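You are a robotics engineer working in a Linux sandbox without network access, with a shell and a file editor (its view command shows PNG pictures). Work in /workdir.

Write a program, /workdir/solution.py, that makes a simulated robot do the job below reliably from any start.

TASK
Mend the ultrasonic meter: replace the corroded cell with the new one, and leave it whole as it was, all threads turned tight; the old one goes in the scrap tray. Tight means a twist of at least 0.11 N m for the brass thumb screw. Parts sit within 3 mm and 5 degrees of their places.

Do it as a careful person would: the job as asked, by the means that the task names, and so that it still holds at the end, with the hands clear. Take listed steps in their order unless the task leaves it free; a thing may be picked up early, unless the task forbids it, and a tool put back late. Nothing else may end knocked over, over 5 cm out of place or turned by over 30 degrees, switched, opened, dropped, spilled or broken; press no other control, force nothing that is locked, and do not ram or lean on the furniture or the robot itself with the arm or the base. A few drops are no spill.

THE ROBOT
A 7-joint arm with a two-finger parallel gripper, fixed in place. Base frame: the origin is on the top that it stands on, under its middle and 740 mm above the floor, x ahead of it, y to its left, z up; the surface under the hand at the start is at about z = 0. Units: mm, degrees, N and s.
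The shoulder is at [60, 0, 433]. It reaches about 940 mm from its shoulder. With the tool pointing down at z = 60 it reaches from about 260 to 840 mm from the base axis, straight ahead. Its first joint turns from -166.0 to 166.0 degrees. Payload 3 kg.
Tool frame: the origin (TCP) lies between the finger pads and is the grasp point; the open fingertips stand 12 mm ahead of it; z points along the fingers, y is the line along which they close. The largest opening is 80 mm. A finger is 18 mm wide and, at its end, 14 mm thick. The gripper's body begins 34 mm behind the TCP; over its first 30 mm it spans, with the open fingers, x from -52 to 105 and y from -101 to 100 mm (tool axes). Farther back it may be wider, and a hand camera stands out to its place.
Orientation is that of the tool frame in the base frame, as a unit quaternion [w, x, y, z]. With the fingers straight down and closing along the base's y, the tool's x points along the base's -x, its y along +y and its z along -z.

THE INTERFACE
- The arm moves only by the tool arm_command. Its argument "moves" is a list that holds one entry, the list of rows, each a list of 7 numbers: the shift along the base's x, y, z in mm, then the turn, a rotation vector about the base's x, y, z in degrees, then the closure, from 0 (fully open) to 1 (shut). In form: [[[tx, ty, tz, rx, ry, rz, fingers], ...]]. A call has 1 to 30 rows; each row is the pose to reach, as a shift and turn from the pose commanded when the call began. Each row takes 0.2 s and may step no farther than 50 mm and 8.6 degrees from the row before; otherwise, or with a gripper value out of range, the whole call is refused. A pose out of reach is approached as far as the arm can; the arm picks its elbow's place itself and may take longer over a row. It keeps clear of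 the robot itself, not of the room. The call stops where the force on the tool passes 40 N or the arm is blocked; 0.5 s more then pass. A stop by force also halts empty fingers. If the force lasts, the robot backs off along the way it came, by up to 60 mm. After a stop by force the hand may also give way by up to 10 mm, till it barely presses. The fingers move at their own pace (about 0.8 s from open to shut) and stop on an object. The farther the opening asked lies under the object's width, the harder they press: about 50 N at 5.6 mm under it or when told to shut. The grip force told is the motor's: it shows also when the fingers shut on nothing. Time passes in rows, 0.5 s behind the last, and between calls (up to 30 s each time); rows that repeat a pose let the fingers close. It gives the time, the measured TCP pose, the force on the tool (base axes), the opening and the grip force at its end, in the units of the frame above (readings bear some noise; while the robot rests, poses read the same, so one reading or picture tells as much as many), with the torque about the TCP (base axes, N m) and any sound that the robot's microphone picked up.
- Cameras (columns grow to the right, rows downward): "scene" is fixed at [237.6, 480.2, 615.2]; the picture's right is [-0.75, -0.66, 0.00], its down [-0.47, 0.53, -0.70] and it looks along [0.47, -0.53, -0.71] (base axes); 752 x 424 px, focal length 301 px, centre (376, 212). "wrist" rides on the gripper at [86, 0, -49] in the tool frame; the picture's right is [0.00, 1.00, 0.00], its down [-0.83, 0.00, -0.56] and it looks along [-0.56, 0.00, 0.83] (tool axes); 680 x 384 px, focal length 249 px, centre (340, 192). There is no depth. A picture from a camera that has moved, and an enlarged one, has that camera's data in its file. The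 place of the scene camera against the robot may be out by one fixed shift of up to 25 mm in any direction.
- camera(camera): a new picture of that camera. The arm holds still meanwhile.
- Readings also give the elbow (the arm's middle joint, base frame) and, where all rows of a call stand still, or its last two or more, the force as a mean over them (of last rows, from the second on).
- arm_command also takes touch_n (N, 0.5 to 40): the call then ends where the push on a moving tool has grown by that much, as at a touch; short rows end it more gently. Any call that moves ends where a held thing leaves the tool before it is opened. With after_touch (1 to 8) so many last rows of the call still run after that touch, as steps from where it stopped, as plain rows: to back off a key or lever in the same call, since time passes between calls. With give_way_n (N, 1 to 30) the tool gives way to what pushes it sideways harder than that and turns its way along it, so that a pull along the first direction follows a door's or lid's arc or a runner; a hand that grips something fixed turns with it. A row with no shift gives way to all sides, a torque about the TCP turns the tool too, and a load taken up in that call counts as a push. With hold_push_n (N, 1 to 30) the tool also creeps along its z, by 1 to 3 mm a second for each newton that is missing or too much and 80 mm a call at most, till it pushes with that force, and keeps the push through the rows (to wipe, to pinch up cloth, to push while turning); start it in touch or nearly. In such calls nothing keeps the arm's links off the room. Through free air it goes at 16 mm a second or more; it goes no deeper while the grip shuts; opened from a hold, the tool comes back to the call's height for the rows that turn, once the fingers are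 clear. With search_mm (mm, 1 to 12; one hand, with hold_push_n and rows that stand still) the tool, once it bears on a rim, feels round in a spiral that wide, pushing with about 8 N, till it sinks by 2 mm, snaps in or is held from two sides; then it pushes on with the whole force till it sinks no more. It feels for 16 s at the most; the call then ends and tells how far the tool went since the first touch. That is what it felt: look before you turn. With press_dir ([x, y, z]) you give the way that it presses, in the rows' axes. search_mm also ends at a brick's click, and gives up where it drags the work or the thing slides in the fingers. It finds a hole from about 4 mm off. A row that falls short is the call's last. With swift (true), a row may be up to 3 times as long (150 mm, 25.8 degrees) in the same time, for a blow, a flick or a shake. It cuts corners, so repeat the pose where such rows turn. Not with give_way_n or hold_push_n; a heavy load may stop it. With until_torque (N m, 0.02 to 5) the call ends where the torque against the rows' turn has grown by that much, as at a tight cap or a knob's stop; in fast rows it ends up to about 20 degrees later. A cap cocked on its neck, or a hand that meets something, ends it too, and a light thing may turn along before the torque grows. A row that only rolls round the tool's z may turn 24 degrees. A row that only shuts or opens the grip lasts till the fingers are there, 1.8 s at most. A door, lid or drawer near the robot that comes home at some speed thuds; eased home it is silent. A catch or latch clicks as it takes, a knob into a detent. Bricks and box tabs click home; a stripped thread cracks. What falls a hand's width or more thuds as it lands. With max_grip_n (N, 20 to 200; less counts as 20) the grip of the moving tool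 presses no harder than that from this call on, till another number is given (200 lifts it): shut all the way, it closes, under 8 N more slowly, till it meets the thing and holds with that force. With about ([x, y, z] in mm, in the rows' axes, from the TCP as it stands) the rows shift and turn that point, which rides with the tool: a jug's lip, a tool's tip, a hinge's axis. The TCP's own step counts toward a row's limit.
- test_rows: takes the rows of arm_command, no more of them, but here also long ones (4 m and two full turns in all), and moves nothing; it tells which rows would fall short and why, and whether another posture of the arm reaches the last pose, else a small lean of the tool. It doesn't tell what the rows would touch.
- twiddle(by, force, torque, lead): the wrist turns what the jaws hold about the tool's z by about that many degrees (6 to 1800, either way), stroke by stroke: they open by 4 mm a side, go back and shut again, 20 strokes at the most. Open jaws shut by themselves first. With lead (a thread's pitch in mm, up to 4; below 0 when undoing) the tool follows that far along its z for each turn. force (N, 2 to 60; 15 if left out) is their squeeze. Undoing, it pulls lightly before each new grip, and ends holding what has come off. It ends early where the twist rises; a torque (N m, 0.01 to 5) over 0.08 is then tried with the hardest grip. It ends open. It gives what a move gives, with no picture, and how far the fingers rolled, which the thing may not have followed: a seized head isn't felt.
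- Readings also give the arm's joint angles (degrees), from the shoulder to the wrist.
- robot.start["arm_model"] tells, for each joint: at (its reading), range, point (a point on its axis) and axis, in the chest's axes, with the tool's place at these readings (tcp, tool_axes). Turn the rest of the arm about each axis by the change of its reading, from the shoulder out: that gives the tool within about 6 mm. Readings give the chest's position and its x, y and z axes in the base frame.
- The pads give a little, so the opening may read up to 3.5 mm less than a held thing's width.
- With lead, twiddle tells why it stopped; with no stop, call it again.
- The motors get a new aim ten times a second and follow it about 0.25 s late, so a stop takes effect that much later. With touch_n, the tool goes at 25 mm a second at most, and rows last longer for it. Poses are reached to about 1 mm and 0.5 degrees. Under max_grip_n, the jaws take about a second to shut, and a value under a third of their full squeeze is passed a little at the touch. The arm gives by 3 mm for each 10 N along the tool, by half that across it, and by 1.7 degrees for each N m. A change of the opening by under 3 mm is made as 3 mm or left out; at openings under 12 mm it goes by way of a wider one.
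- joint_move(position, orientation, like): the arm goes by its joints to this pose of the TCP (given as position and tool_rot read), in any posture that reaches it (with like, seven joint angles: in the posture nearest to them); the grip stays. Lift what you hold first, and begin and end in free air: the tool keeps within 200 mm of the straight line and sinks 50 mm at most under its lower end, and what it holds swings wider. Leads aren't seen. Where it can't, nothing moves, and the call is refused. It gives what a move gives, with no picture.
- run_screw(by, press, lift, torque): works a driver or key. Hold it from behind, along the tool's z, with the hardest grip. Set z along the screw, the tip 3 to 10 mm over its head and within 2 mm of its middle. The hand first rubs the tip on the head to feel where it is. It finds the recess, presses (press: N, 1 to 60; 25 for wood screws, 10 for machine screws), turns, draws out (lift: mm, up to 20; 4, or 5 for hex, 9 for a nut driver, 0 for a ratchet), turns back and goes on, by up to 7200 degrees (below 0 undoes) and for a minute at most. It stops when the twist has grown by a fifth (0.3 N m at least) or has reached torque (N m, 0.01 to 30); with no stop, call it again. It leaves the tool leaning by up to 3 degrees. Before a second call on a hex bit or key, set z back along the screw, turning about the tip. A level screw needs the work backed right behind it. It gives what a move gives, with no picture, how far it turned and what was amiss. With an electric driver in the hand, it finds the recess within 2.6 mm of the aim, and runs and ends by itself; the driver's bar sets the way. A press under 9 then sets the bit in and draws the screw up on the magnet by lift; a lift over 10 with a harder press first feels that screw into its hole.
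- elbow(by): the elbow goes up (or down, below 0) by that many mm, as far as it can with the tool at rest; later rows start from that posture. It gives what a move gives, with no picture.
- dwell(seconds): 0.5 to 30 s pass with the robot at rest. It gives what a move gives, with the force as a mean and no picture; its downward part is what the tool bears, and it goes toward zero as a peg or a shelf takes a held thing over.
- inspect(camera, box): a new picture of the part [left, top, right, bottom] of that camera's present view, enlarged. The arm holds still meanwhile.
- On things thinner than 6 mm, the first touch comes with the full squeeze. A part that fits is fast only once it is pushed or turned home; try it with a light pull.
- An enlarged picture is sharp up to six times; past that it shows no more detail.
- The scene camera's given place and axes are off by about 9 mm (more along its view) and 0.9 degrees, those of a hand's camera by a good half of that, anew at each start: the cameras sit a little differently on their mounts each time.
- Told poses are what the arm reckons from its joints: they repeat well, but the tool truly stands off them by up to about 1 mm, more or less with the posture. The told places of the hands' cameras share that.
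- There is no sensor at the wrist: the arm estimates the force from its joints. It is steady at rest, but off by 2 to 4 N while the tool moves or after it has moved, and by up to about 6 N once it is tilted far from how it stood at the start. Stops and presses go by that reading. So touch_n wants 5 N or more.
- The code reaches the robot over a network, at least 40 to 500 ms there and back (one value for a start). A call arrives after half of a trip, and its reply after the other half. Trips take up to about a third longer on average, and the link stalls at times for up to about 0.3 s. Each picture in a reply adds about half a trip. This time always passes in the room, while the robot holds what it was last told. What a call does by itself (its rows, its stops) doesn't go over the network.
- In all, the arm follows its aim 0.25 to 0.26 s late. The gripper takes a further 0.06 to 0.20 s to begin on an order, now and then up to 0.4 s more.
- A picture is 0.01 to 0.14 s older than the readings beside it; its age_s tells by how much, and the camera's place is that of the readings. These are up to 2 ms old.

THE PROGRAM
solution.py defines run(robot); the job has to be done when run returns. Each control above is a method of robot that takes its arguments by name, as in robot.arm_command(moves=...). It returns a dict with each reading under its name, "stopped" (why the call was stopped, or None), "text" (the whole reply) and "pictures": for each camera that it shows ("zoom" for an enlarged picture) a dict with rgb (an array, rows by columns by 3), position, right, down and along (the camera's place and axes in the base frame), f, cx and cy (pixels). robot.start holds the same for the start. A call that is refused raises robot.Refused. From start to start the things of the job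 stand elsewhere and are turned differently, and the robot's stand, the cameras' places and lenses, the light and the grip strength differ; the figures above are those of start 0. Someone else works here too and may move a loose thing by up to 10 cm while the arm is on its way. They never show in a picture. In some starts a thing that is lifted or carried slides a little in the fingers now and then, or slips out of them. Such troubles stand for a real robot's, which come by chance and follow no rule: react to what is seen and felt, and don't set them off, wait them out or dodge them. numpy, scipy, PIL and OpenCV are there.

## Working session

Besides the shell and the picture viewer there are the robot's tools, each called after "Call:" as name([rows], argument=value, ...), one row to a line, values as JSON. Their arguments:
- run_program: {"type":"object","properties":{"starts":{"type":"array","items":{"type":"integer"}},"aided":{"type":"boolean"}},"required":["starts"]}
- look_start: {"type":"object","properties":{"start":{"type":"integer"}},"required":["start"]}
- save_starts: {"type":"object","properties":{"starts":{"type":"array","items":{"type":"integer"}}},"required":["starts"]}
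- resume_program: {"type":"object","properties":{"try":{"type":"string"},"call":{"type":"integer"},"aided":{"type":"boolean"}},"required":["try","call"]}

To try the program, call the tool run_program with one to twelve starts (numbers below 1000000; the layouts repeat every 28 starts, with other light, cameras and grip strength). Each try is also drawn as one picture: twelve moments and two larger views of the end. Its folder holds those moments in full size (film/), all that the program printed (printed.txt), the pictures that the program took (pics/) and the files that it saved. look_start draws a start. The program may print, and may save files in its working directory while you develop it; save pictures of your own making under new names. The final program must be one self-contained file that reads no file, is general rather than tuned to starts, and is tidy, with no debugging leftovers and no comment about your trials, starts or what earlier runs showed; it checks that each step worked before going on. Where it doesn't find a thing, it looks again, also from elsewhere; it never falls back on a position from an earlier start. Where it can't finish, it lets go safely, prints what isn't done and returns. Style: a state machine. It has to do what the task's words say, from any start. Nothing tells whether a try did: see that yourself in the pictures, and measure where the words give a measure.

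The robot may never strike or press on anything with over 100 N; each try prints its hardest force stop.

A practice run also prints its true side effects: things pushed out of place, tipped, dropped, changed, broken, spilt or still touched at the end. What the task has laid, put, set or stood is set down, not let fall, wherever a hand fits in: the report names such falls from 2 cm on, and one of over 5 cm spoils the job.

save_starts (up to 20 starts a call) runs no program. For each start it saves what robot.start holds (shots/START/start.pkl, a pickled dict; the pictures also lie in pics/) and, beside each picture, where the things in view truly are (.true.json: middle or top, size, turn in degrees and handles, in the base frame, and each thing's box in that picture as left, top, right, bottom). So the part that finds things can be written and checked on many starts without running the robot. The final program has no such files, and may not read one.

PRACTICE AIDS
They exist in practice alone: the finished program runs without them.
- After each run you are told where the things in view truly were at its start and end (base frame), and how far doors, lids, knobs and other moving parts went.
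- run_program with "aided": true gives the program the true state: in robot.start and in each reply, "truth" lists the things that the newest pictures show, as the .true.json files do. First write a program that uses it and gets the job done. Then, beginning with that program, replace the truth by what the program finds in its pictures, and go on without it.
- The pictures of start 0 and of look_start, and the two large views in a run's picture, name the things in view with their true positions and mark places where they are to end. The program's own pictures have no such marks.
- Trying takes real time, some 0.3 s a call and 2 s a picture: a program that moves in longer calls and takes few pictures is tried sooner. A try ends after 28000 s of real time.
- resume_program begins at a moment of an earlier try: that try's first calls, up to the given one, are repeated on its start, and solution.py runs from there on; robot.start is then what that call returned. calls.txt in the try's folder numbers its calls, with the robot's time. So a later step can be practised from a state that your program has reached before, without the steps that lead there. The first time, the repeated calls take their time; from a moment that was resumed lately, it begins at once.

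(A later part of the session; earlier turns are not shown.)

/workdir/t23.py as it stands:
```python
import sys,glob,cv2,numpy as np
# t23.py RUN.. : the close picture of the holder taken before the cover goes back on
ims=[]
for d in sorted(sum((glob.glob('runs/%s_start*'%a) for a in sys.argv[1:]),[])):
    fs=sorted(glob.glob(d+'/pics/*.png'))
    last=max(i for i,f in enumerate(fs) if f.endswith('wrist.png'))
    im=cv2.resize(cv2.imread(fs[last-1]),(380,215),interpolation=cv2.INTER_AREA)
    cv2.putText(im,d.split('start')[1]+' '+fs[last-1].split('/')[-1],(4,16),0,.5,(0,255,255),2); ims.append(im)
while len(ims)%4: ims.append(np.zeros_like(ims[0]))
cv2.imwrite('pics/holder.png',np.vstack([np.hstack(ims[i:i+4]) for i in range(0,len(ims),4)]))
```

View /workdir/runs/119_start13/film.png

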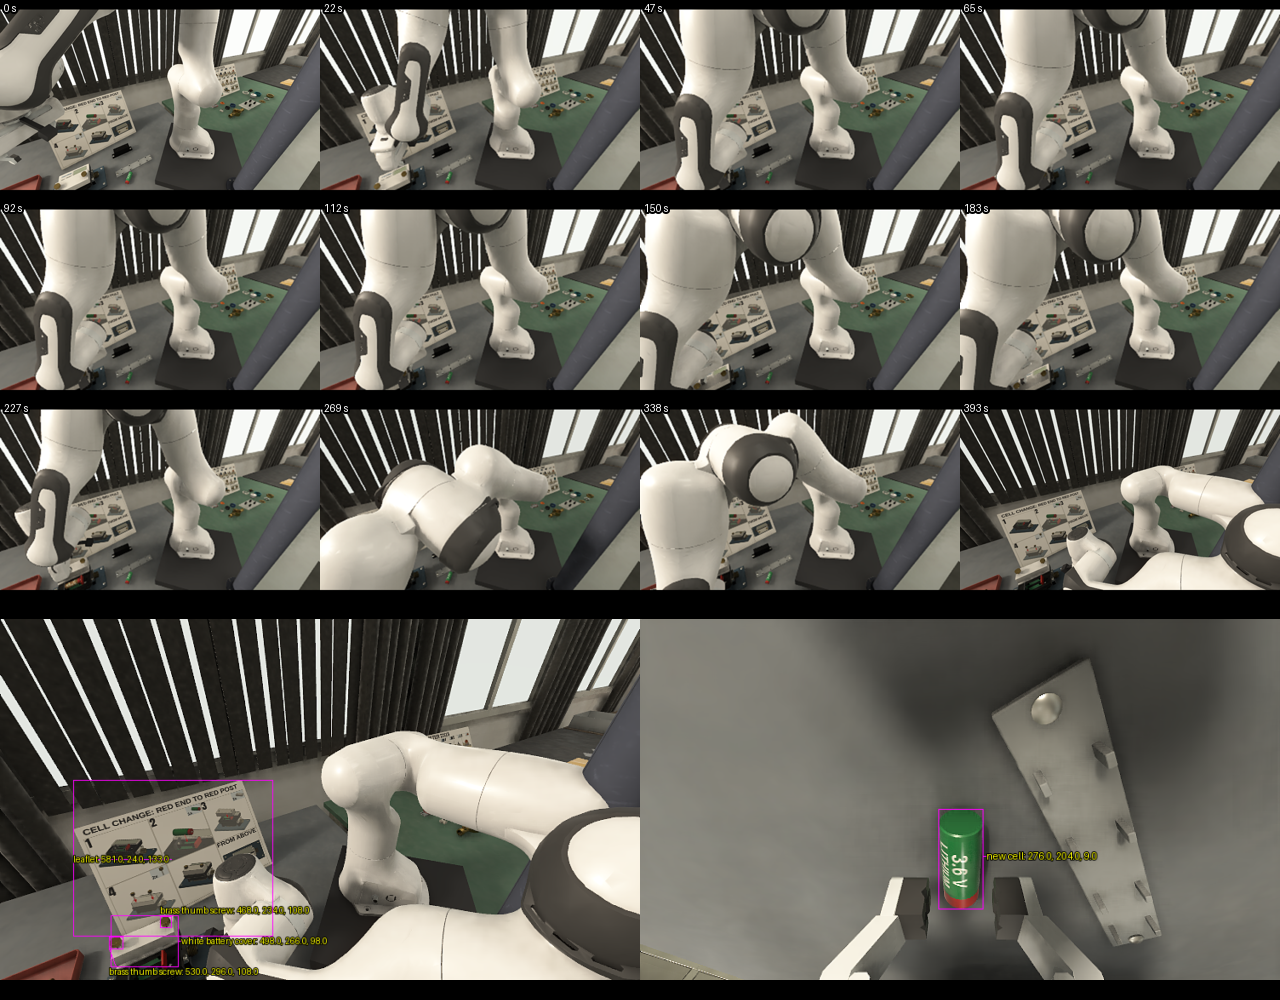

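```bash
cd /workdir && md5sum solution.py final.py && wc -l src/*.py final.py && cat build.sh && diff <(cat bak/src_2200/c_find.py) src/c_find.py; diff bak/src_2200/d_arm.py src/d_arm.py; diff bak/src_2200/a_geom.py src/a_geom.py; diff bak/src_2200/b_view.py src/b_view.py
```

```text
0457063e7f60029ae1d655676d29a595  solution.py
0457063e7f60029ae1d655676d29a595  final.py
   201 src/a_geom.py
   211 src/b_view.py
   378 src/c_find.py
   256 src/d_arm.py
   769 src/e_job.py
   110 src/z_dev.py
  1785 final.py
  3710 total
#!/bin/bash
# build.sh [dev]
cd /workdir
cat src/a_geom.py src/b_view.py src/c_find.py src/d_arm.py src/e_job.py > solution.py
if [ "$1" = dev ]; then cat src/z_dev.py >> solution.py; [ -n "$2" ] && echo "$2" >> solution.py; fi
python3 -c "import ast;ast.parse(open('solution.py').read())" && wc -l solution.py
254,255c254,259
< def resting_places(view, pixel, meter, tipped):
<     """Where a cell seen at that pixel may lie: on the meter's top and, if level, on its plate or else the table."""
---
> def stands(cell):
>     return abs(cell[2, 0]) > 0.95
> 
> 
> def resting_places(view, pixel, meter, posture):
>     """Where a cell at that pixel may rest: on the meter's top and, unless tipped, on its plate or else the table."""
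257c261
<         point = view.on_plane(pixel, z)
---
>         point = view.on_plane(pixel, z + rise)
261c265,266
<     on_table = view.on_plane(pixel, CELL_RADIUS + 2)
---
>     rise = CELL_LENGTH / 2 - CELL_RADIUS - 1 if posture == ON_END else 0
>     on_table = view.on_plane(pixel, CELL_RADIUS + 2 + rise)
264c269
<     if tipped:
---
>     if posture == TIPPED:
270c275
< def cell_guesses(view, name, meter, leaflet, tipped):
---
> def cell_guesses(view, name, meter, leaflet, posture):
273c278
<                for x, z, pitch in HOLDER_RESTS if bool(pitch) == tipped for turn in (0, 180)]
---
>                for x, z, pitch in HOLDER_RESTS if posture == (TIPPED if pitch else LEVEL) for turn in (0, 180)]
276c281
<         for point in [] if shows_leaflet(view, middle, leaflet) else resting_places(view, middle, meter, tipped):
---
>         for point in [] if shows_leaflet(view, middle, leaflet) else resting_places(view, middle, meter, posture):
278c283
<                 for pitch in (-54, -36, -18, 18, 36, 54) if tipped else (0,):
---
>                 for pitch in posture:
280c285
<                             for yaw in range(0, 360, 60)]
---
>                             for yaw in range(0, 360, 360 if posture == ON_END else 60)]
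286c291
<     """The pose of a cell that lies level, or else tipped on the meter, with x toward its red end; or None.
---
>     """The pose of a cell, level, on end or else tipped on the meter, with x toward its red end; or None.
291,294c296,302
<     for tipped, slack, reaches, least_share in ((False, (4, 4, 1, .01, 2, 8), (3, 1.5, 1), 0.55),
<                                                 (True, (4, 4, 2, .01, 6, 8), (5, 3, 3, 1.5, 1), 0.78)):
<         for guess in [*cell_guesses(view, name, meter, leaflet, tipped), *hints]:
<             if view.sees(place(guess)):
---
>     for posture, slack, reaches, least_share in ((LEVEL, (4, 4, 1, .01, 2, 8), (3, 1.5, 1), 0.55),
>                                                  (ON_END, (2, 4, 4, .01, 1, 1), (3, 1.5, 1), 0.7),
>                                                  (TIPPED, (4, 4, 2, .01, 6, 8), (5, 3, 3, 1.5, 1), 0.78)):
>         if posture == TIPPED and any(share > 0.78 or pose[2, 3] < DECK_Z for share, _, pose in fits):
>             break
>         for guess in [*cell_guesses(view, name, meter, leaflet, posture), *hints]:
>             if view.sees(place(guess)) and stands(guess) == (posture == ON_END):
298,300c306
<                     fits.append((share, likeness - 0.08 * tipped, pose))
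<         if any(share > 0.78 or pose[2, 3] < DECK_Z for share, _, pose in fits):
<             break
---
>                     fits.append((share, likeness - 0.08 * (posture != LEVEL), pose))
34a35
> LEVEL, TIPPED, ON_END = (0,), (-54, -36, -18, 18, 36, 54), (-90, 90)  # the pitches of a cell in each posture
```

```bash
cd /workdir && diff bak/src_2200/e_job.py src/e_job.py; python3 t23.py 112
```

```text
43a44,61
> @cache
> def standing_grasps():
>     """The ways to take a cell that stands on end by its upper part, the plainest first."""
>     grasps = []
>     for tilt, pitch, roll in grid((0, 15, -15, 30, -30), ON_END, range(0, 360, 15)):
>         tool = motion(ry=pitch) @ motion(z=17, rz=roll) @ motion(ry=tilt) @ DOWN
>         grasps.append(Grasp(abs(tilt) / 3, tool, 32, 2 * CELL_RADIUS, inverse(tool)))
>     return grasps
> 
> 
> def leant_over(in_hand):
>     """How a cell that is held on end rests on its rim, leaning far enough to lie down when it is let go."""
>     slant = np.degrees(np.arctan(in_hand[0, 0] / in_hand[2, 0]))
>     cell = motion(ry=slant + (CELL_LEAN if slant < -5 else -CELL_LEAN)) @ DOWN @ in_hand
>     cell[:3, 3] = 0, 0, CELL_LENGTH / 2 + 1
>     return cell
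> 
> 
46c64
<     return level(*place(pose), yaw_of(pose)) @ motion(ry=-np.degrees(np.arcsin(pose[2, 0])))
---
>     return level(*place(pose), yaw_of(pose)) @ motion(ry=-heading((np.hypot(*pose[:2, 0]), pose[2, 0])))
62c80
< HOLDER_LEAN = 7.0
---
> HOLDER_LEAN, CELL_LEAN = 7.0, 36.0
179c197
<         """Look for a loose thing above its last place, then from all round. Gives the view that showed it.
---
>         """Look for a loose thing above and beside its last place, then from all round. Gives the view that showed it.
185c203,204
<         spots += [] if last is None else [(place(last), 240, wrist) for wrist in (70, -50, -170)]
---
>         for aside, z, wrists in [] if last is None else ((0, 240, (70, -50, -170)), (70, 150, (-170, -90, -10, 70))):
>             spots += [(apply(tool_at(place(last), wrist), (aside, 0, 0)), z, wrist) for wrist in wrists]
200,201c219,220
<     def free_spot(self, yaws, z, opening):
<         """A pose for the held thing on the open table in front of the meter, with its origin at height z."""
---
>     def free_spot(self, yaws, rest, opening):
>         """A pose for the held thing on the open table in front of the meter; rest is its pose over such a spot."""
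207c226
<             spot = self.meter @ level(x, y, z, yaw)
---
>             spot = self.meter @ level(x, y, 0, yaw) @ rest
494c513
<             goal = self.free_spot((0,), 0, COVER_OPENING)
---
>             goal = self.free_spot((0,), np.eye(4), COVER_OPENING)
525c544
<         for grasp in cell_grasps():
---
>         for grasp in standing_grasps() if stands(cell) else cell_grasps():
553c572,573
<         self.travel(raised(over, 20 * (self.misses % 3)))
---
>         if not stands(rough):  # from overhead, a cell on end shows only its top
>             self.travel(raised(over, 20 * (self.misses % 3)))
556c576
<         if cell is None or distance(cell, rough) > 12:
---
>         if cell is None or (distance(cell, rough) > 12 and not stands(cell)):
575c595
<         return "insert_cell" if self.old_binned else "bin_old_cell"
---
>         return "lay_cell_down" if stands(cell) else "insert_cell" if self.old_binned else "bin_old_cell"
628c648,651
<         goal = arm.bringing(self.free_spot(range(-90, 91, 30), CELL_RADIUS + 0.5, opening))
---
>         if abs(arm.load.pose[2, 0]) > 0.75:
>             goal = arm.bringing(self.free_spot(range(-180, 180, 30), leant_over(arm.load.pose), opening))
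>         else:
>             goal = arm.bringing(self.free_spot(range(-90, 91, 30), motion(z=CELL_RADIUS + 0.5), opening))
```

View /workdir/pics/holder.png

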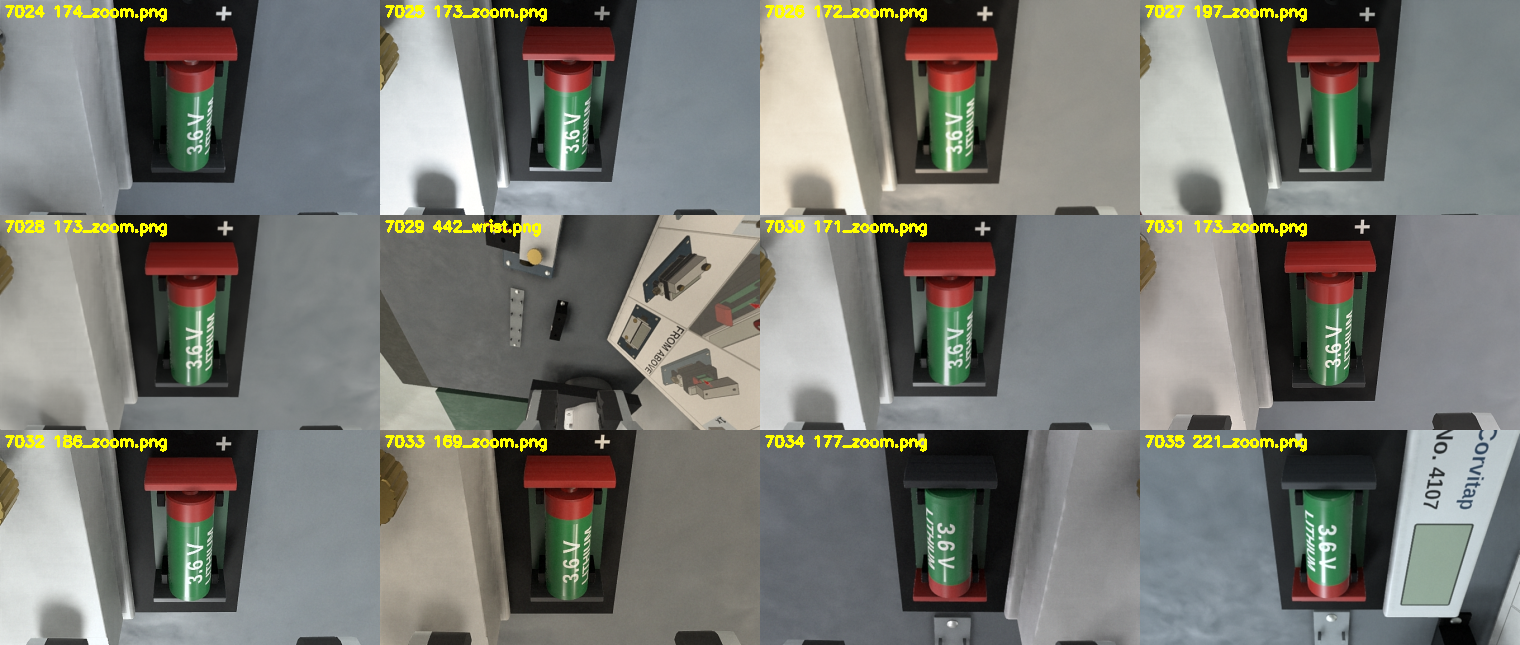

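```bash
cd /workdir && cat src/d_arm.py && sed -n 1,300p src/e_job.py
```

```text
# ---------------------------------------------------------------- the arm

class Blocked(Exception):
    """The arm met something, or found no way."""


class Stuck(Blocked):
    """The arm can't go on in its present posture."""


class Dropped(Exception):
    """The held thing has left the fingers; the arguments are its name and the pose from which it fell."""


class Unfinished(Exception):
    """The job can't be carried on."""


def azimuth(pose):
    return heading(place(pose)[:2] - SHOULDER)


def wrist_angle(tool):
    """About where the arm's last joint stands at that tool pose."""
    return wrap(azimuth(tool) - yaw_of(tool) + 225.0) - 45.0


def tool_at(point, wrist):
    """The tool pointing down at a point, with the last joint at about that angle."""
    return level(*point, heading(np.asarray(point)[:2] - SHOULDER) + 180.0 - wrist) @ DOWN


def tool_for(model, joints):
    """The tool's pose at those joint angles, by the robot's model of its arm."""
    chain, tool = motion(z=SHOULDER_Z), motion(*model["tcp"])
    for point, axis, turn in zip(model["point"], model["axis"], np.subtract(joints, model["at"])):
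        chain = chain @ motion(*point, *np.multiply(axis, turn)) @ inverse(motion(*point))
    tool[:3, :3] = np.transpose(model["tool_axes"])
    return chain @ tool


def wrist_frame(tool):
    """A frame on the tool's axis at the height of the wrist, with x away from the shoulder and z up the tool."""
    up, outward = -tool[:3, 2], np.append(place(tool)[:2] - SHOULDER, 0.0)
    left = unit(np.cross(up, outward))
    frame = np.eye(4)
    frame[:3] = np.stack([np.cross(left, up), left, up, place(tool) + WRIST_BEHIND * up], 1)
    return frame


def reachable(tool):
    wrist = apply(wrist_frame(tool), (-WRIST_INWARD, 0, 0))
    return (np.linalg.norm(wrist - (*SHOULDER, SHOULDER_Z)) < WRIST_REACH
            and np.linalg.norm(place(tool)[:2] - SHOULDER) > 250
            and WRIST_ANGLES[0] <= wrist_angle(tool) <= WRIST_ANGLES[1])


def wrist_strain(tool):
    """A cost for turning the last joint far from the middle of its range."""
    off = abs(wrist_angle(tool) + 50)
    return off / 100 + max(off - 140, 0) / 4


def wrist_solids(tool):
    frame = wrist_frame(tool)
    return [(frame, box) for box in WRIST_BOXES]


def hand_solids(tool, opening, narrowest=None):
    return [(tool, box) for box in HAND_BOXES + finger_boxes(opening, narrowest)] + wrist_solids(tool)


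def straight_way(start, end, step, turn=8.0):
    """Poses from start (left out) to end; the hand rolls the way round that its last joint allows."""
    roll = wrap(azimuth(end) - azimuth(start)) - (wrist_angle(end) - wrist_angle(start))
    if abs(wrap(yaw_of(end) - yaw_of(start))) < 20:
        roll = wrap(roll)
    lean = rotation_between(start, motion(rz=-roll) @ end)
    count = max(1, int(np.ceil(max(distance(start, end) / step, np.hypot(roll, np.linalg.norm(lean)) / turn))))
    shift_and_lean, spin = np.append(place(end) - place(start), lean), np.array([0, 0, 0, 0, 0, roll])
    return [stepped(stepped(start, share * shift_and_lean), share * spin) for share in np.arange(1, count + 1) / count]


@dataclass
class Load:
    """What the hand holds: its name, its width between the pads, and its pose in the tool frame."""
    name: str
    width: float
    pose: np.ndarray


class Arm:
    """The robot's controls in terms of tool poses, with the newest readings."""

    def __init__(self, robot):
        self.robot = robot
        self.reading = robot.start
        self.aim = self.pose  # the commanded pose, from which rows count
        self.closure = 0.0
        self.load = None
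        self.lens = robot.start["pictures"]["wrist"]
        self.mount = inverse(self.pose) @ told_pose(self.lens)
        self.mount_error = np.zeros(6)
        self.cast = None

    @property
    def pose(self):
        w, x, y, z = self.reading["tool_rot"]
        pose = np.eye(4)
        pose[:3, :3], pose[:3, 3] = Rotation.from_quat([x, y, z, w]).as_matrix(), self.reading["position"]
        return pose

    @property
    def width(self):
        return self.reading["grip_width"]

    @property
    def force(self):
        return np.array(self.reading["wrist_force"], float)

    @property
    def behind_mast(self):
        """Whether the elbow lies so far back that the robot's mast bars its way to the front."""
        return self.reading["elbow"][0] < -80 and self.reading["elbow"][1] < 120

    @property
    def elbow_lean(self):
        """How far the elbow stands out of the upright plane through the shoulder and the tool."""
        (x, y), (dx, dy) = self.reading["elbow"][:2] - SHOULDER, unit(place(self.pose)[:2] - SHOULDER)
        return abs(x * dy - y * dx)

    @property
    def held(self):
        """The pose of the held thing."""
        return self.pose @ self.load.pose

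    def bringing(self, pose):
        """The tool pose that brings the held thing to a pose."""
        return pose @ inverse(self.load.pose)

    def holds(self, width):
        return self.reading["gripper_force"] > 3 and -4.5 < self.width - width < 4.5

    def solids(self, tool, opening=None):
        solids = hand_solids(tool, self.width if opening is None else opening)
        return solids + [(tool @ self.load.pose, SHAPES[self.load.name][0])] if self.load else solids

    def rows(self, rows, **options):
        """Run rows; gives why they were stopped, or None."""
        self.reading = self.robot.arm_command(moves=[[[float(value) for value in row] for row in rows]], **options)
        self.closure, aim = rows[-1][6], stepped(self.aim, rows[-1][:6])
        short = np.any(np.abs(step_between(aim, self.pose)) > 10)
        if self.reading["stopped"] or short:
            self.aim = self.pose
        elif distance(aim, self.pose) < 1.5 and np.any(rows[-1][:6]):
            self.aim = stepped(aim, 0.25 * step_between(aim, self.pose))
        else:
            self.aim = aim
        if self.load and not self.holds(self.load.width):
            dropped, self.load = Dropped(self.load.name, self.held), None
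            raise dropped
        if short and not self.reading["stopped"]:
            raise Stuck("the arm fell short")
        return self.reading["stopped"]

    def follow(self, poses, **options):
        """Go through closely spaced poses; gives why the arm stopped short, or None."""
        while poses:
            rows = []
            while poses and len(rows) < 29 and np.linalg.norm(rotation_between(self.aim, poses[0])) < 165:
                rows.append([*step_between(self.aim, poses[0]), self.closure])
                poses = poses[1:]
            stopped = self.rows(rows + rows[-1:], **options)
            if stopped:
                return stopped
        return None

    def move(self, *corners, step=40.0):
        """Go through free air by way of the corners."""
        starts = (self.aim,) + corners[:-1]
        stopped = self.follow([pose for a, b in zip(starts, corners) for pose in straight_way(a, b, step)])
        if stopped and distance(self.pose, corners[-1]) > 3:
            raise Blocked(stopped)
        if distance(self.pose, self.aim) > 1.5:  # in free air the tool stands where it is commanded
            self.aim = self.pose

    def swing(self, goal, joints):
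        """Go by the joints to a pose high in the air, in the posture nearest to those angles."""
        x, y, z, w = Rotation.from_matrix(goal[:3, :3]).as_quat().tolist()
        self.reading = self.robot.joint_move(position=place(goal).tolist(), orientation=[w, x, y, z],
                                             like=[float(angle) for angle in joints])
        self.aim = self.pose

    def pass_mast(self):
        """Bring an arm that lies behind the robot's mast to the front: stretch it, stand it up, fold it down."""
        first = np.array(self.reading["joint angles"])
        stretched = np.where(np.arange(7) == 3, 12, first)
        standing = np.where(np.arange(7) == 1, 0, stretched)
        postures = np.array([first, stretched, standing, (80, 0, 0, 12, 0, 55, 0), (80, 0, 0, 125, 0, 55, 0)])
        for start, end in zip(postures, postures[1:]):
            for joints in np.linspace(start, end, 5)[1:]:
                self.swing(tool_for(self.robot.start["arm_model"], joints), joints)

    def rise(self, z):
        """Go up to at least that height, on a slant away from the robot's mast if that is near."""
        offset = place(self.pose)[:2] - MAST
        away = max(310 - np.linalg.norm(offset), 0) * unit(offset)
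        self.move(motion(*away, max(z - self.pose[2, 3], 0)) @ self.pose)

    def lift_elbow(self, leeway):
        """Bring the elbow upright, clear of walls and mast, if it leans out more than the hand's roll accounts for."""
        if self.elbow_lean > leeway + 0.6 * abs(wrist_angle(self.pose) + 50):
            self.reading = self.robot.elbow(by=200)
            self.aim = self.pose

    def feel(self, goal, force, step=4.0):
        """Go slowly toward a pose until the push has grown by that force; gives the mm that are left."""
        self.follow(straight_way(self.aim, goal, step), touch_n=force)
        return distance(self.pose, goal)

    def open(self, opening):
        self.load = None
        if abs(self.width - opening) > 1.5 or self.reading["gripper_force"] > 3:
            self.rows([[0, 0, 0, 0, 0, 0, 1 - opening / 80]])

    def shut(self, force):
        self.rows([[0, 0, 0, 0, 0, 0, 1.0]], max_grip_n=force)

    def twiddle(self, **arguments):
        """Let the wrist turn a screw; gives the reply's words."""
        self.reading = self.robot.twiddle(**arguments)
        self.closure, self.aim = 1 - self.width / 80, self.pose
        return self.reading["text"]

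    def _view(self, picture):
        fingers = [(self.pose, grown(box, 1.0)) for box in finger_boxes(self.width)]
        return View(picture, self.mount_error, self.cast, fingers)

    def look(self):
        """A picture of the bench; what the hand holds counts as being in the way."""
        view = self._view(self.robot.camera(camera="wrist")["pictures"]["wrist"])
        if self.load:
            view.blockers.append((self.held, grown(SHAPES[self.load.name][0], 3)))
        return view

    def look_at(self, points):
        """An enlarged picture that takes in those points."""
        whole = View(self.lens)
        pixels = whole.project(points, self.pose @ self.mount @ motion(*self.mount_error))
        low, high = np.clip(pixels.min(0), 0, whole.size), np.clip(pixels.max(0), 0, whole.size)
        size = whole.size * np.clip(((high - low) / whole.size).max(), 0.2, 1.0)
        corner = np.clip((low + high - size) / 2, 0, whole.size - size)
        box = [int(value) for value in (*corner, *(corner + size))]
        return self._view(self.robot.inspect(camera="wrist", box=box)["pictures"]["zoom"])


# ---------------------------------------------------------------- ways to grasp

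@dataclass
class Grasp:
    """A way to take a cell: the tool's pose in the cell's frame, and the cell's in the tool's once it is centred."""
    cost: float
    tool: np.ndarray
    opening: float
    width: float
    in_hand: np.ndarray


# opening, shift across the cell, turn about the upright, lean about the cell's axis, cost
SIDE_GRIPS = [(34, 0, 0, 0, 0), (25, 0, 0, 0, 1)] + [
    (opening, side * shift, side * turn, side * lean, cost) for side in (-1, 1)
    for opening, shift, turn, lean, cost in ((50, 12, 0, 0, 5), (76, 25, 0, 0, 8), (25, 0, 0, 10, 5),
                                             (40, 0, 25, 0, 6), (48, 0, 38, 0, 12))]
# opening, shift along the cell, turn about the upright, cost
END_GRIPS = [(66, 0, 0, 0), (58, 0, 0, 1), (80, -11, 0, 4), (80, 11, 0, 4), (72, 0, -12, 6), (72, 0, 12, 6)]


@cache
def cell_grasps():
    """All the ways to take a lying cell, by its sides or by its ends, the plainest first."""
    grasps = []
    for facing, height, tilt, along in grid((0, 180), (4.5, 6, 7.5, 9), (0, -12, 12, -24, 24, -36, 36),
                                            (0, -4, 4, -11, 11, -18, 18)):
        hand = motion(rz=facing) @ motion(ry=tilt) @ motion(z=height) @ DOWN
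        for opening, shift, turn, lean, cost in SIDE_GRIPS:
            grasps.append(Grasp(cost + height + abs(tilt) + abs(along) / 2,
                                motion(along, shift, rx=lean) @ motion(rz=turn) @ hand,
                                opening, 2 * CELL_RADIUS, inverse(motion(along) @ hand)))
    for facing, height, tilt, shift in grid((90, 270), (4.5, 7, 10, 13, 16), range(-48, 49, 6), (0, -6, 6)):
        above = motion(shift, z=height) @ DOWN
        for opening, along, turn, cost in END_GRIPS:
            grasps.append(Grasp(cost + height + abs(tilt) / 2 + 2 * abs(shift) + 12,
                                motion(along, rz=facing + turn) @ motion(ry=tilt) @ above,
                                opening, CELL_LENGTH, inverse(motion(rz=facing) @ above)))
    return sorted(grasps, key=lambda grasp: grasp.cost)


@cache
def standing_grasps():
    """The ways to take a cell that stands on end by its upper part, the plainest first."""
    grasps = []
    for tilt, pitch, roll in grid((0, 15, -15, 30, -30), ON_END, range(0, 360, 15)):
        tool = motion(ry=pitch) @ motion(z=17, rz=roll) @ motion(ry=tilt) @ DOWN
        grasps.append(Grasp(abs(tilt) / 3, tool, 32, 2 * CELL_RADIUS, inverse(tool)))
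    return grasps


def leant_over(in_hand):
    """How a cell that is held on end rests on its rim, leaning far enough to lie down when it is let go."""
    slant = np.degrees(np.arctan(in_hand[0, 0] / in_hand[2, 0]))
    cell = motion(ry=slant + (CELL_LEAN if slant < -5 else -CELL_LEAN)) @ DOWN @ in_hand
    cell[:3, 3] = 0, 0, CELL_LENGTH / 2 + 1
    return cell


def upright(pose):
    """The same long axis, rolled so that y is level."""
    return level(*place(pose), yaw_of(pose)) @ motion(ry=-heading((np.hypot(*pose[:2, 0]), pose[2, 0])))


def from_above(frame, height):
    """The tool pointing down at that height of a frame, facing the way along its x that suits the wrist."""
    return min((frame @ motion(z=height, rz=facing) @ DOWN for facing in (0, 180)), key=wrist_strain)


def first_found(poses):
    return next((pose for pose in poses if pose is not None), None)


# ---------------------------------------------------------------- the job

TRAVEL_Z = 380.0
COVER_REST_Y, COVER_CARRY_Z, COVER_DIP, COVER_OPENING = 57.0, 105.0, 13.0, 58.0
HOLDER_LEAN, CELL_LEAN = 7.0, 36.0
STROKE, STROKE_ROWS = 235.0, 10
TIGHT_TORQUES, FINAL_NIP = (0.15, 0.15, 0.125, 0.125), 44


class Job:
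    """What is known of the bench, and one method for each state. A state returns the next one's name."""

    def __init__(self, robot):
        self.arm = Arm(robot)
        self.start_views = [View(picture) for picture in robot.start["pictures"].values()]
        self.meter = self.leaflet = None
        self.things = dict.fromkeys(SHAPES)  # where each loose thing last was
        self.screws = {1: "tight", -1: "tight"}
        self.cover_state = "on"  # or "parked", "astray", "in the way"
        self.surveyed = self.old_pulled = self.old_binned = self.new_seated = False
        self.misses = 0  # close looks that showed no cell, or no room at it
        self.snags = []  # tool poses at which a cell could not be taken

    @property
    def wanted_cell(self):
        return "new cell" if self.old_binned else "old cell"

    @property
    def cover_home(self):
        return raised(self.meter, DECK_Z)

    @property
    def seat(self):
        """A cell's place in the holder, rolled so that the hand on it leans away from the parked cover."""
        return self.meter @ motion(z=CELL_SEAT_Z, rx=HOLDER_LEAN)

    def left_to_do(self):
        steps = [("the old cell is not in the scrap tray", self.old_binned),
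                 ("the new cell is not in the meter", self.new_seated),
                 ("the cover is not on the meter", self.cover_state == "on"),
                 ("the thumb screws are not tight", all(state == "tight" for state in self.screws.values()))]
        return [words for words, done in steps if not done]

    def choose_step(self):
        screws = set(self.screws.values())
        if not self.surveyed:
            return "locate_meter"
        if not self.new_seated:
            if screws != {"loose"}:
                return "undo_screw"
            if self.cover_state != "parked":
                return "fetch_cover"
            return "fetch_cell" if self.old_pulled else "pull_old_cell"
        if self.cover_state != "on":
            return "fetch_cover" if screws == {"loose"} else "undo_screw"
        if "loose" in screws:
            return "start_screw"
        return "tighten_screw" if "started" in screws else "withdraw"

    # ------------------------------------------------------------ getting about

    def obstacles(self, *without):
        """All that is known to be in the way, but for what is held and what is named."""
        without += (self.arm.load.name,) if self.arm.load else ()
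        solids = [(np.eye(4), box) for box in ROBOT_STAND + [TABLE] * ("table" not in without)]
        solids += [(self.meter, box) for box in METER_PARTS + CELL_HOLDER + SCREW_STAND + PEG_STRIP]
        if self.leaflet is not None:
            solids += [(self.leaflet @ pose, box) for pose, box in leaflet_solids()]
        for name, pose in self.things.items():
            if pose is not None and name not in without:
                solids += [(pose, box) for box in SHAPES[name]]
        return pack(solids)

    def room(self, tool, obstacles, opening=None):
        return gap(pack(self.arm.solids(tool, opening)), obstacles)

    def ways(self, start, goal):
        """Corners by which to get to a goal, the lowest first. A load may also go round an end of the meter."""
        yield [start, goal]
        lowest = max(start[2, 3], goal[2, 3])
        for z in np.arange(lowest, max(lowest, TRAVEL_Z) + 6, 6):
            first, last = raised(start, z - start[2, 3]), raised(goal, z - goal[2, 3])
            yield [first, last]
            for x in (-125, 125) if self.arm.load and z < 200 else ():
                corner = motion(*apply(self.meter, (x, -10, z)) - place(first)) @ first
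                if reachable(corner) and distance(first, corner) + distance(corner, last) < distance(first, last) + 90:
                    yield [first, corner, last]

    def sagging(self, way, floor, obstacles):
        """The same way, let down toward a height wherever there is room: a load that slips has not far to fall."""
        poses = way[:1] + [pose for a, b in zip(way, way[1:]) for pose in straight_way(a, b, 18)]
        sags = []
        for pose in poses:
            depths = np.linspace(0, pose[2, 3] - floor, 12)
            sags.append(max(itertools.takewhile(lambda depth: self.room(raised(pose, -depth), obstacles) > 12, depths),
                            default=0))
        return [raised(pose, -sag) for pose, sag in zip(poses, ndimage.minimum_filter1d(sags, 3))]

    def travel(self, goal):
        """Go to a pose by the lowest way that keeps clear of everything known."""
        start, obstacles = self.arm.pose, self.obstacles()
        margin, step = (15.0, 20.0) if self.arm.load else (8.0, 40.0)
        if distance(start, goal) < 12:
            margin = max(min(margin, self.room(start, obstacles) - 1, self.room(goal, obstacles) - 1), 2.0)
        for way in self.ways(start, goal):
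            poses = (pose for a, b in zip(way, way[1:]) for pose in straight_way(a, b, 12, 6))
            if all(self.room(pose, obstacles) > margin for pose in poses):
                break
        if self.arm.load:
            way = self.sagging(way, min(start[2, 3], goal[2, 3]), obstacles)
        self.arm.move(*way, goal, step=step)

    def lookout(self, point, z, wrist):
        """A clear pose at least that high above a point, drawn in toward the robot as far as the arm needs."""
        offset = np.asarray(point)[:2] - SHOULDER
        tool = tool_at((*(SHOULDER + np.clip(np.linalg.norm(offset), 330, 720) * unit(offset)), z), wrist)
        while self.meter is not None and tool[2, 3] < TRAVEL_Z and self.room(tool, self.obstacles()) < 20:
            tool = raised(tool, 20)
        return tool

    def search(self, name, find, skip=0):
        """Look for a loose thing above and beside its last place, then from all round. Gives the view that showed it.

        With skip, the round begins that many viewpoints later.
        """
        last = self.things[name]
        spots = [] if last is None else [(place(last), last[2, 3] + 150, wrist_angle(self.arm.pose))]
        for aside, z, wrists in [] if last is None else ((0, 240, (70, -50, -170)), (70, 150, (-170, -90, -10, 70))):
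            spots += [(apply(tool_at(place(last), wrist), (aside, 0, 0)), z, wrist) for wrist in wrists]
        spots += [(place(self.meter), 320, wrist) for wrist in (-170, -50, 70)]
        spots += [(apply(self.meter, (x, y, 0)), 280, wrist)
                  for x, y, wrist in ((220, 0, -170), (120, -150, -50), (-150, -120, 70), (-180, 90, -50),
                                      (90, 120, -170), (220, 0, 10), (0, -120, 60), (-100, 100, 60))]
        skip %= len(spots)
        for point, z, wrist in spots[skip:] + spots[:skip]:
            self.travel(self.lookout(point, z, np.clip(wrist, -170, 70)))
            view = self.arm.look()
            pose = find(view)
            if pose is not None:
                self.things[name] = pose
                return view
        raise Unfinished(f"the {name} was not found")

    def free_spot(self, yaws, rest, opening):
        """A pose for the held thing on the open table in front of the meter; rest is its pose over such a spot."""
        load, obstacles, here = self.arm.load, self.obstacles("table"), place(self.arm.pose)[:2]
        others = [pose for name, pose in self.things.items()
                  if name in ("cover", self.wanted_cell) and name != load.name and pose is not None]
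        choices = []
        for x, y, yaw in grid(range(-240, 261, 20), range(-160, 61, 20), yaws):
            spot = self.meter @ level(x, y, 0, yaw) @ rest
            tool, crowding = spot @ inverse(load.pose), sum(max(190 - distance(spot, other), 0) for other in others)
            choices.append((np.linalg.norm(place(spot)[:2] - here) + abs(yaw) + 3 * crowding
                            + 10 * wrist_strain(tool), tool))
        for margin in (14, 6):
            for _, tool in sorted(choices, key=lambda choice: choice[0]):
                if reachable(tool) and self.room(tool, obstacles, opening) > margin:
                    return tool @ load.pose
        raise Unfinished("there is no free place on the table")

    def take(self, tool, load):
        """Go down to a tool pose with open fingers and shut them on the thing."""
        arm = self.arm
        left = arm.feel(tool, 9)
        if left > 4:
            raise Blocked("the fingers met something on the way down")
        if left > 0.8 and arm.reading["stopped"]:
            arm.move(raised(arm.pose, 1))
        arm.shut(200)
        if not arm.holds(load.width):
            raise Blocked(f"the fingers did not close on the {load.name}")
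        arm.load = load

    def release(self, opening, rise):
        """Let go of the held thing and draw the hand up."""
        self.things[self.arm.load.name] = self.arm.held
        self.arm.open(opening)
        self.arm.move(raised(self.arm.pose, rise))

    def close_look(self, pose, box, margin):
        return self.arm.look_at(apply(pose, corners_of(grown(box, margin))))

    # ------------------------------------------------------------ getting to know the bench

    def locate_meter(self):
        arm = self.arm
        if arm.behind_mast:
            arm.pass_mast()
        arm.rise(TRAVEL_Z)
        if arm.elbow_lean > 170:
            return "unwind_arm"
        spots = [(place(pose), 0) for view in self.start_views for pose in find_meter(view, 0.75)[:2]]
        spots += [(place(arm.pose), wrist) for wrist in (-45, 45, -135, -90, 0, 70, -170)]
        for spot, wrist in spots:
            arm.move(self.lookout(spot, TRAVEL_Z, wrist))
            if any(self.confirm_meter(meter) for meter in find_meter(arm.look(), 0.75)[:2]):
                return "survey"
        raise Unfinished("the meter was not found")

    def confirm_meter(self, meter):
        """Look at a likely meter till two views agree; a drawing or a chance likeness doesn't stay in place."""
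        earlier = [meter]
        for wrist in (65.0, -55.0, -170.0):
            self.arm.move(self.lookout(place(meter), TRAVEL_Z, wrist))
            view = self.arm.look()
            found = find_meter(view, 0.9)[:3]
            for pose, other in itertools.product(found, earlier):
                if distance(pose, other) < 35 and abs(wrap(yaw_of(pose) - yaw_of(other))) < 12:
                    self.set_meter(pose)
                    self.arm.cast = view.cast
                    return True
            earlier += found
        return False

    def set_meter(self, meter):
        self.meter = meter
        self.things.update({"cover": self.cover_home, "old cell": self.seat})

    def survey(self):
        arm, views = self.arm, []
        for wrist in (65.0, -55.0, -170.0):
            self.travel(self.lookout(place(self.meter), 340.0, wrist))
            arm.lift_elbow(25)
            views.append(arm.look())
        self.leaflet = find_leaflet(views, self.meter)
```

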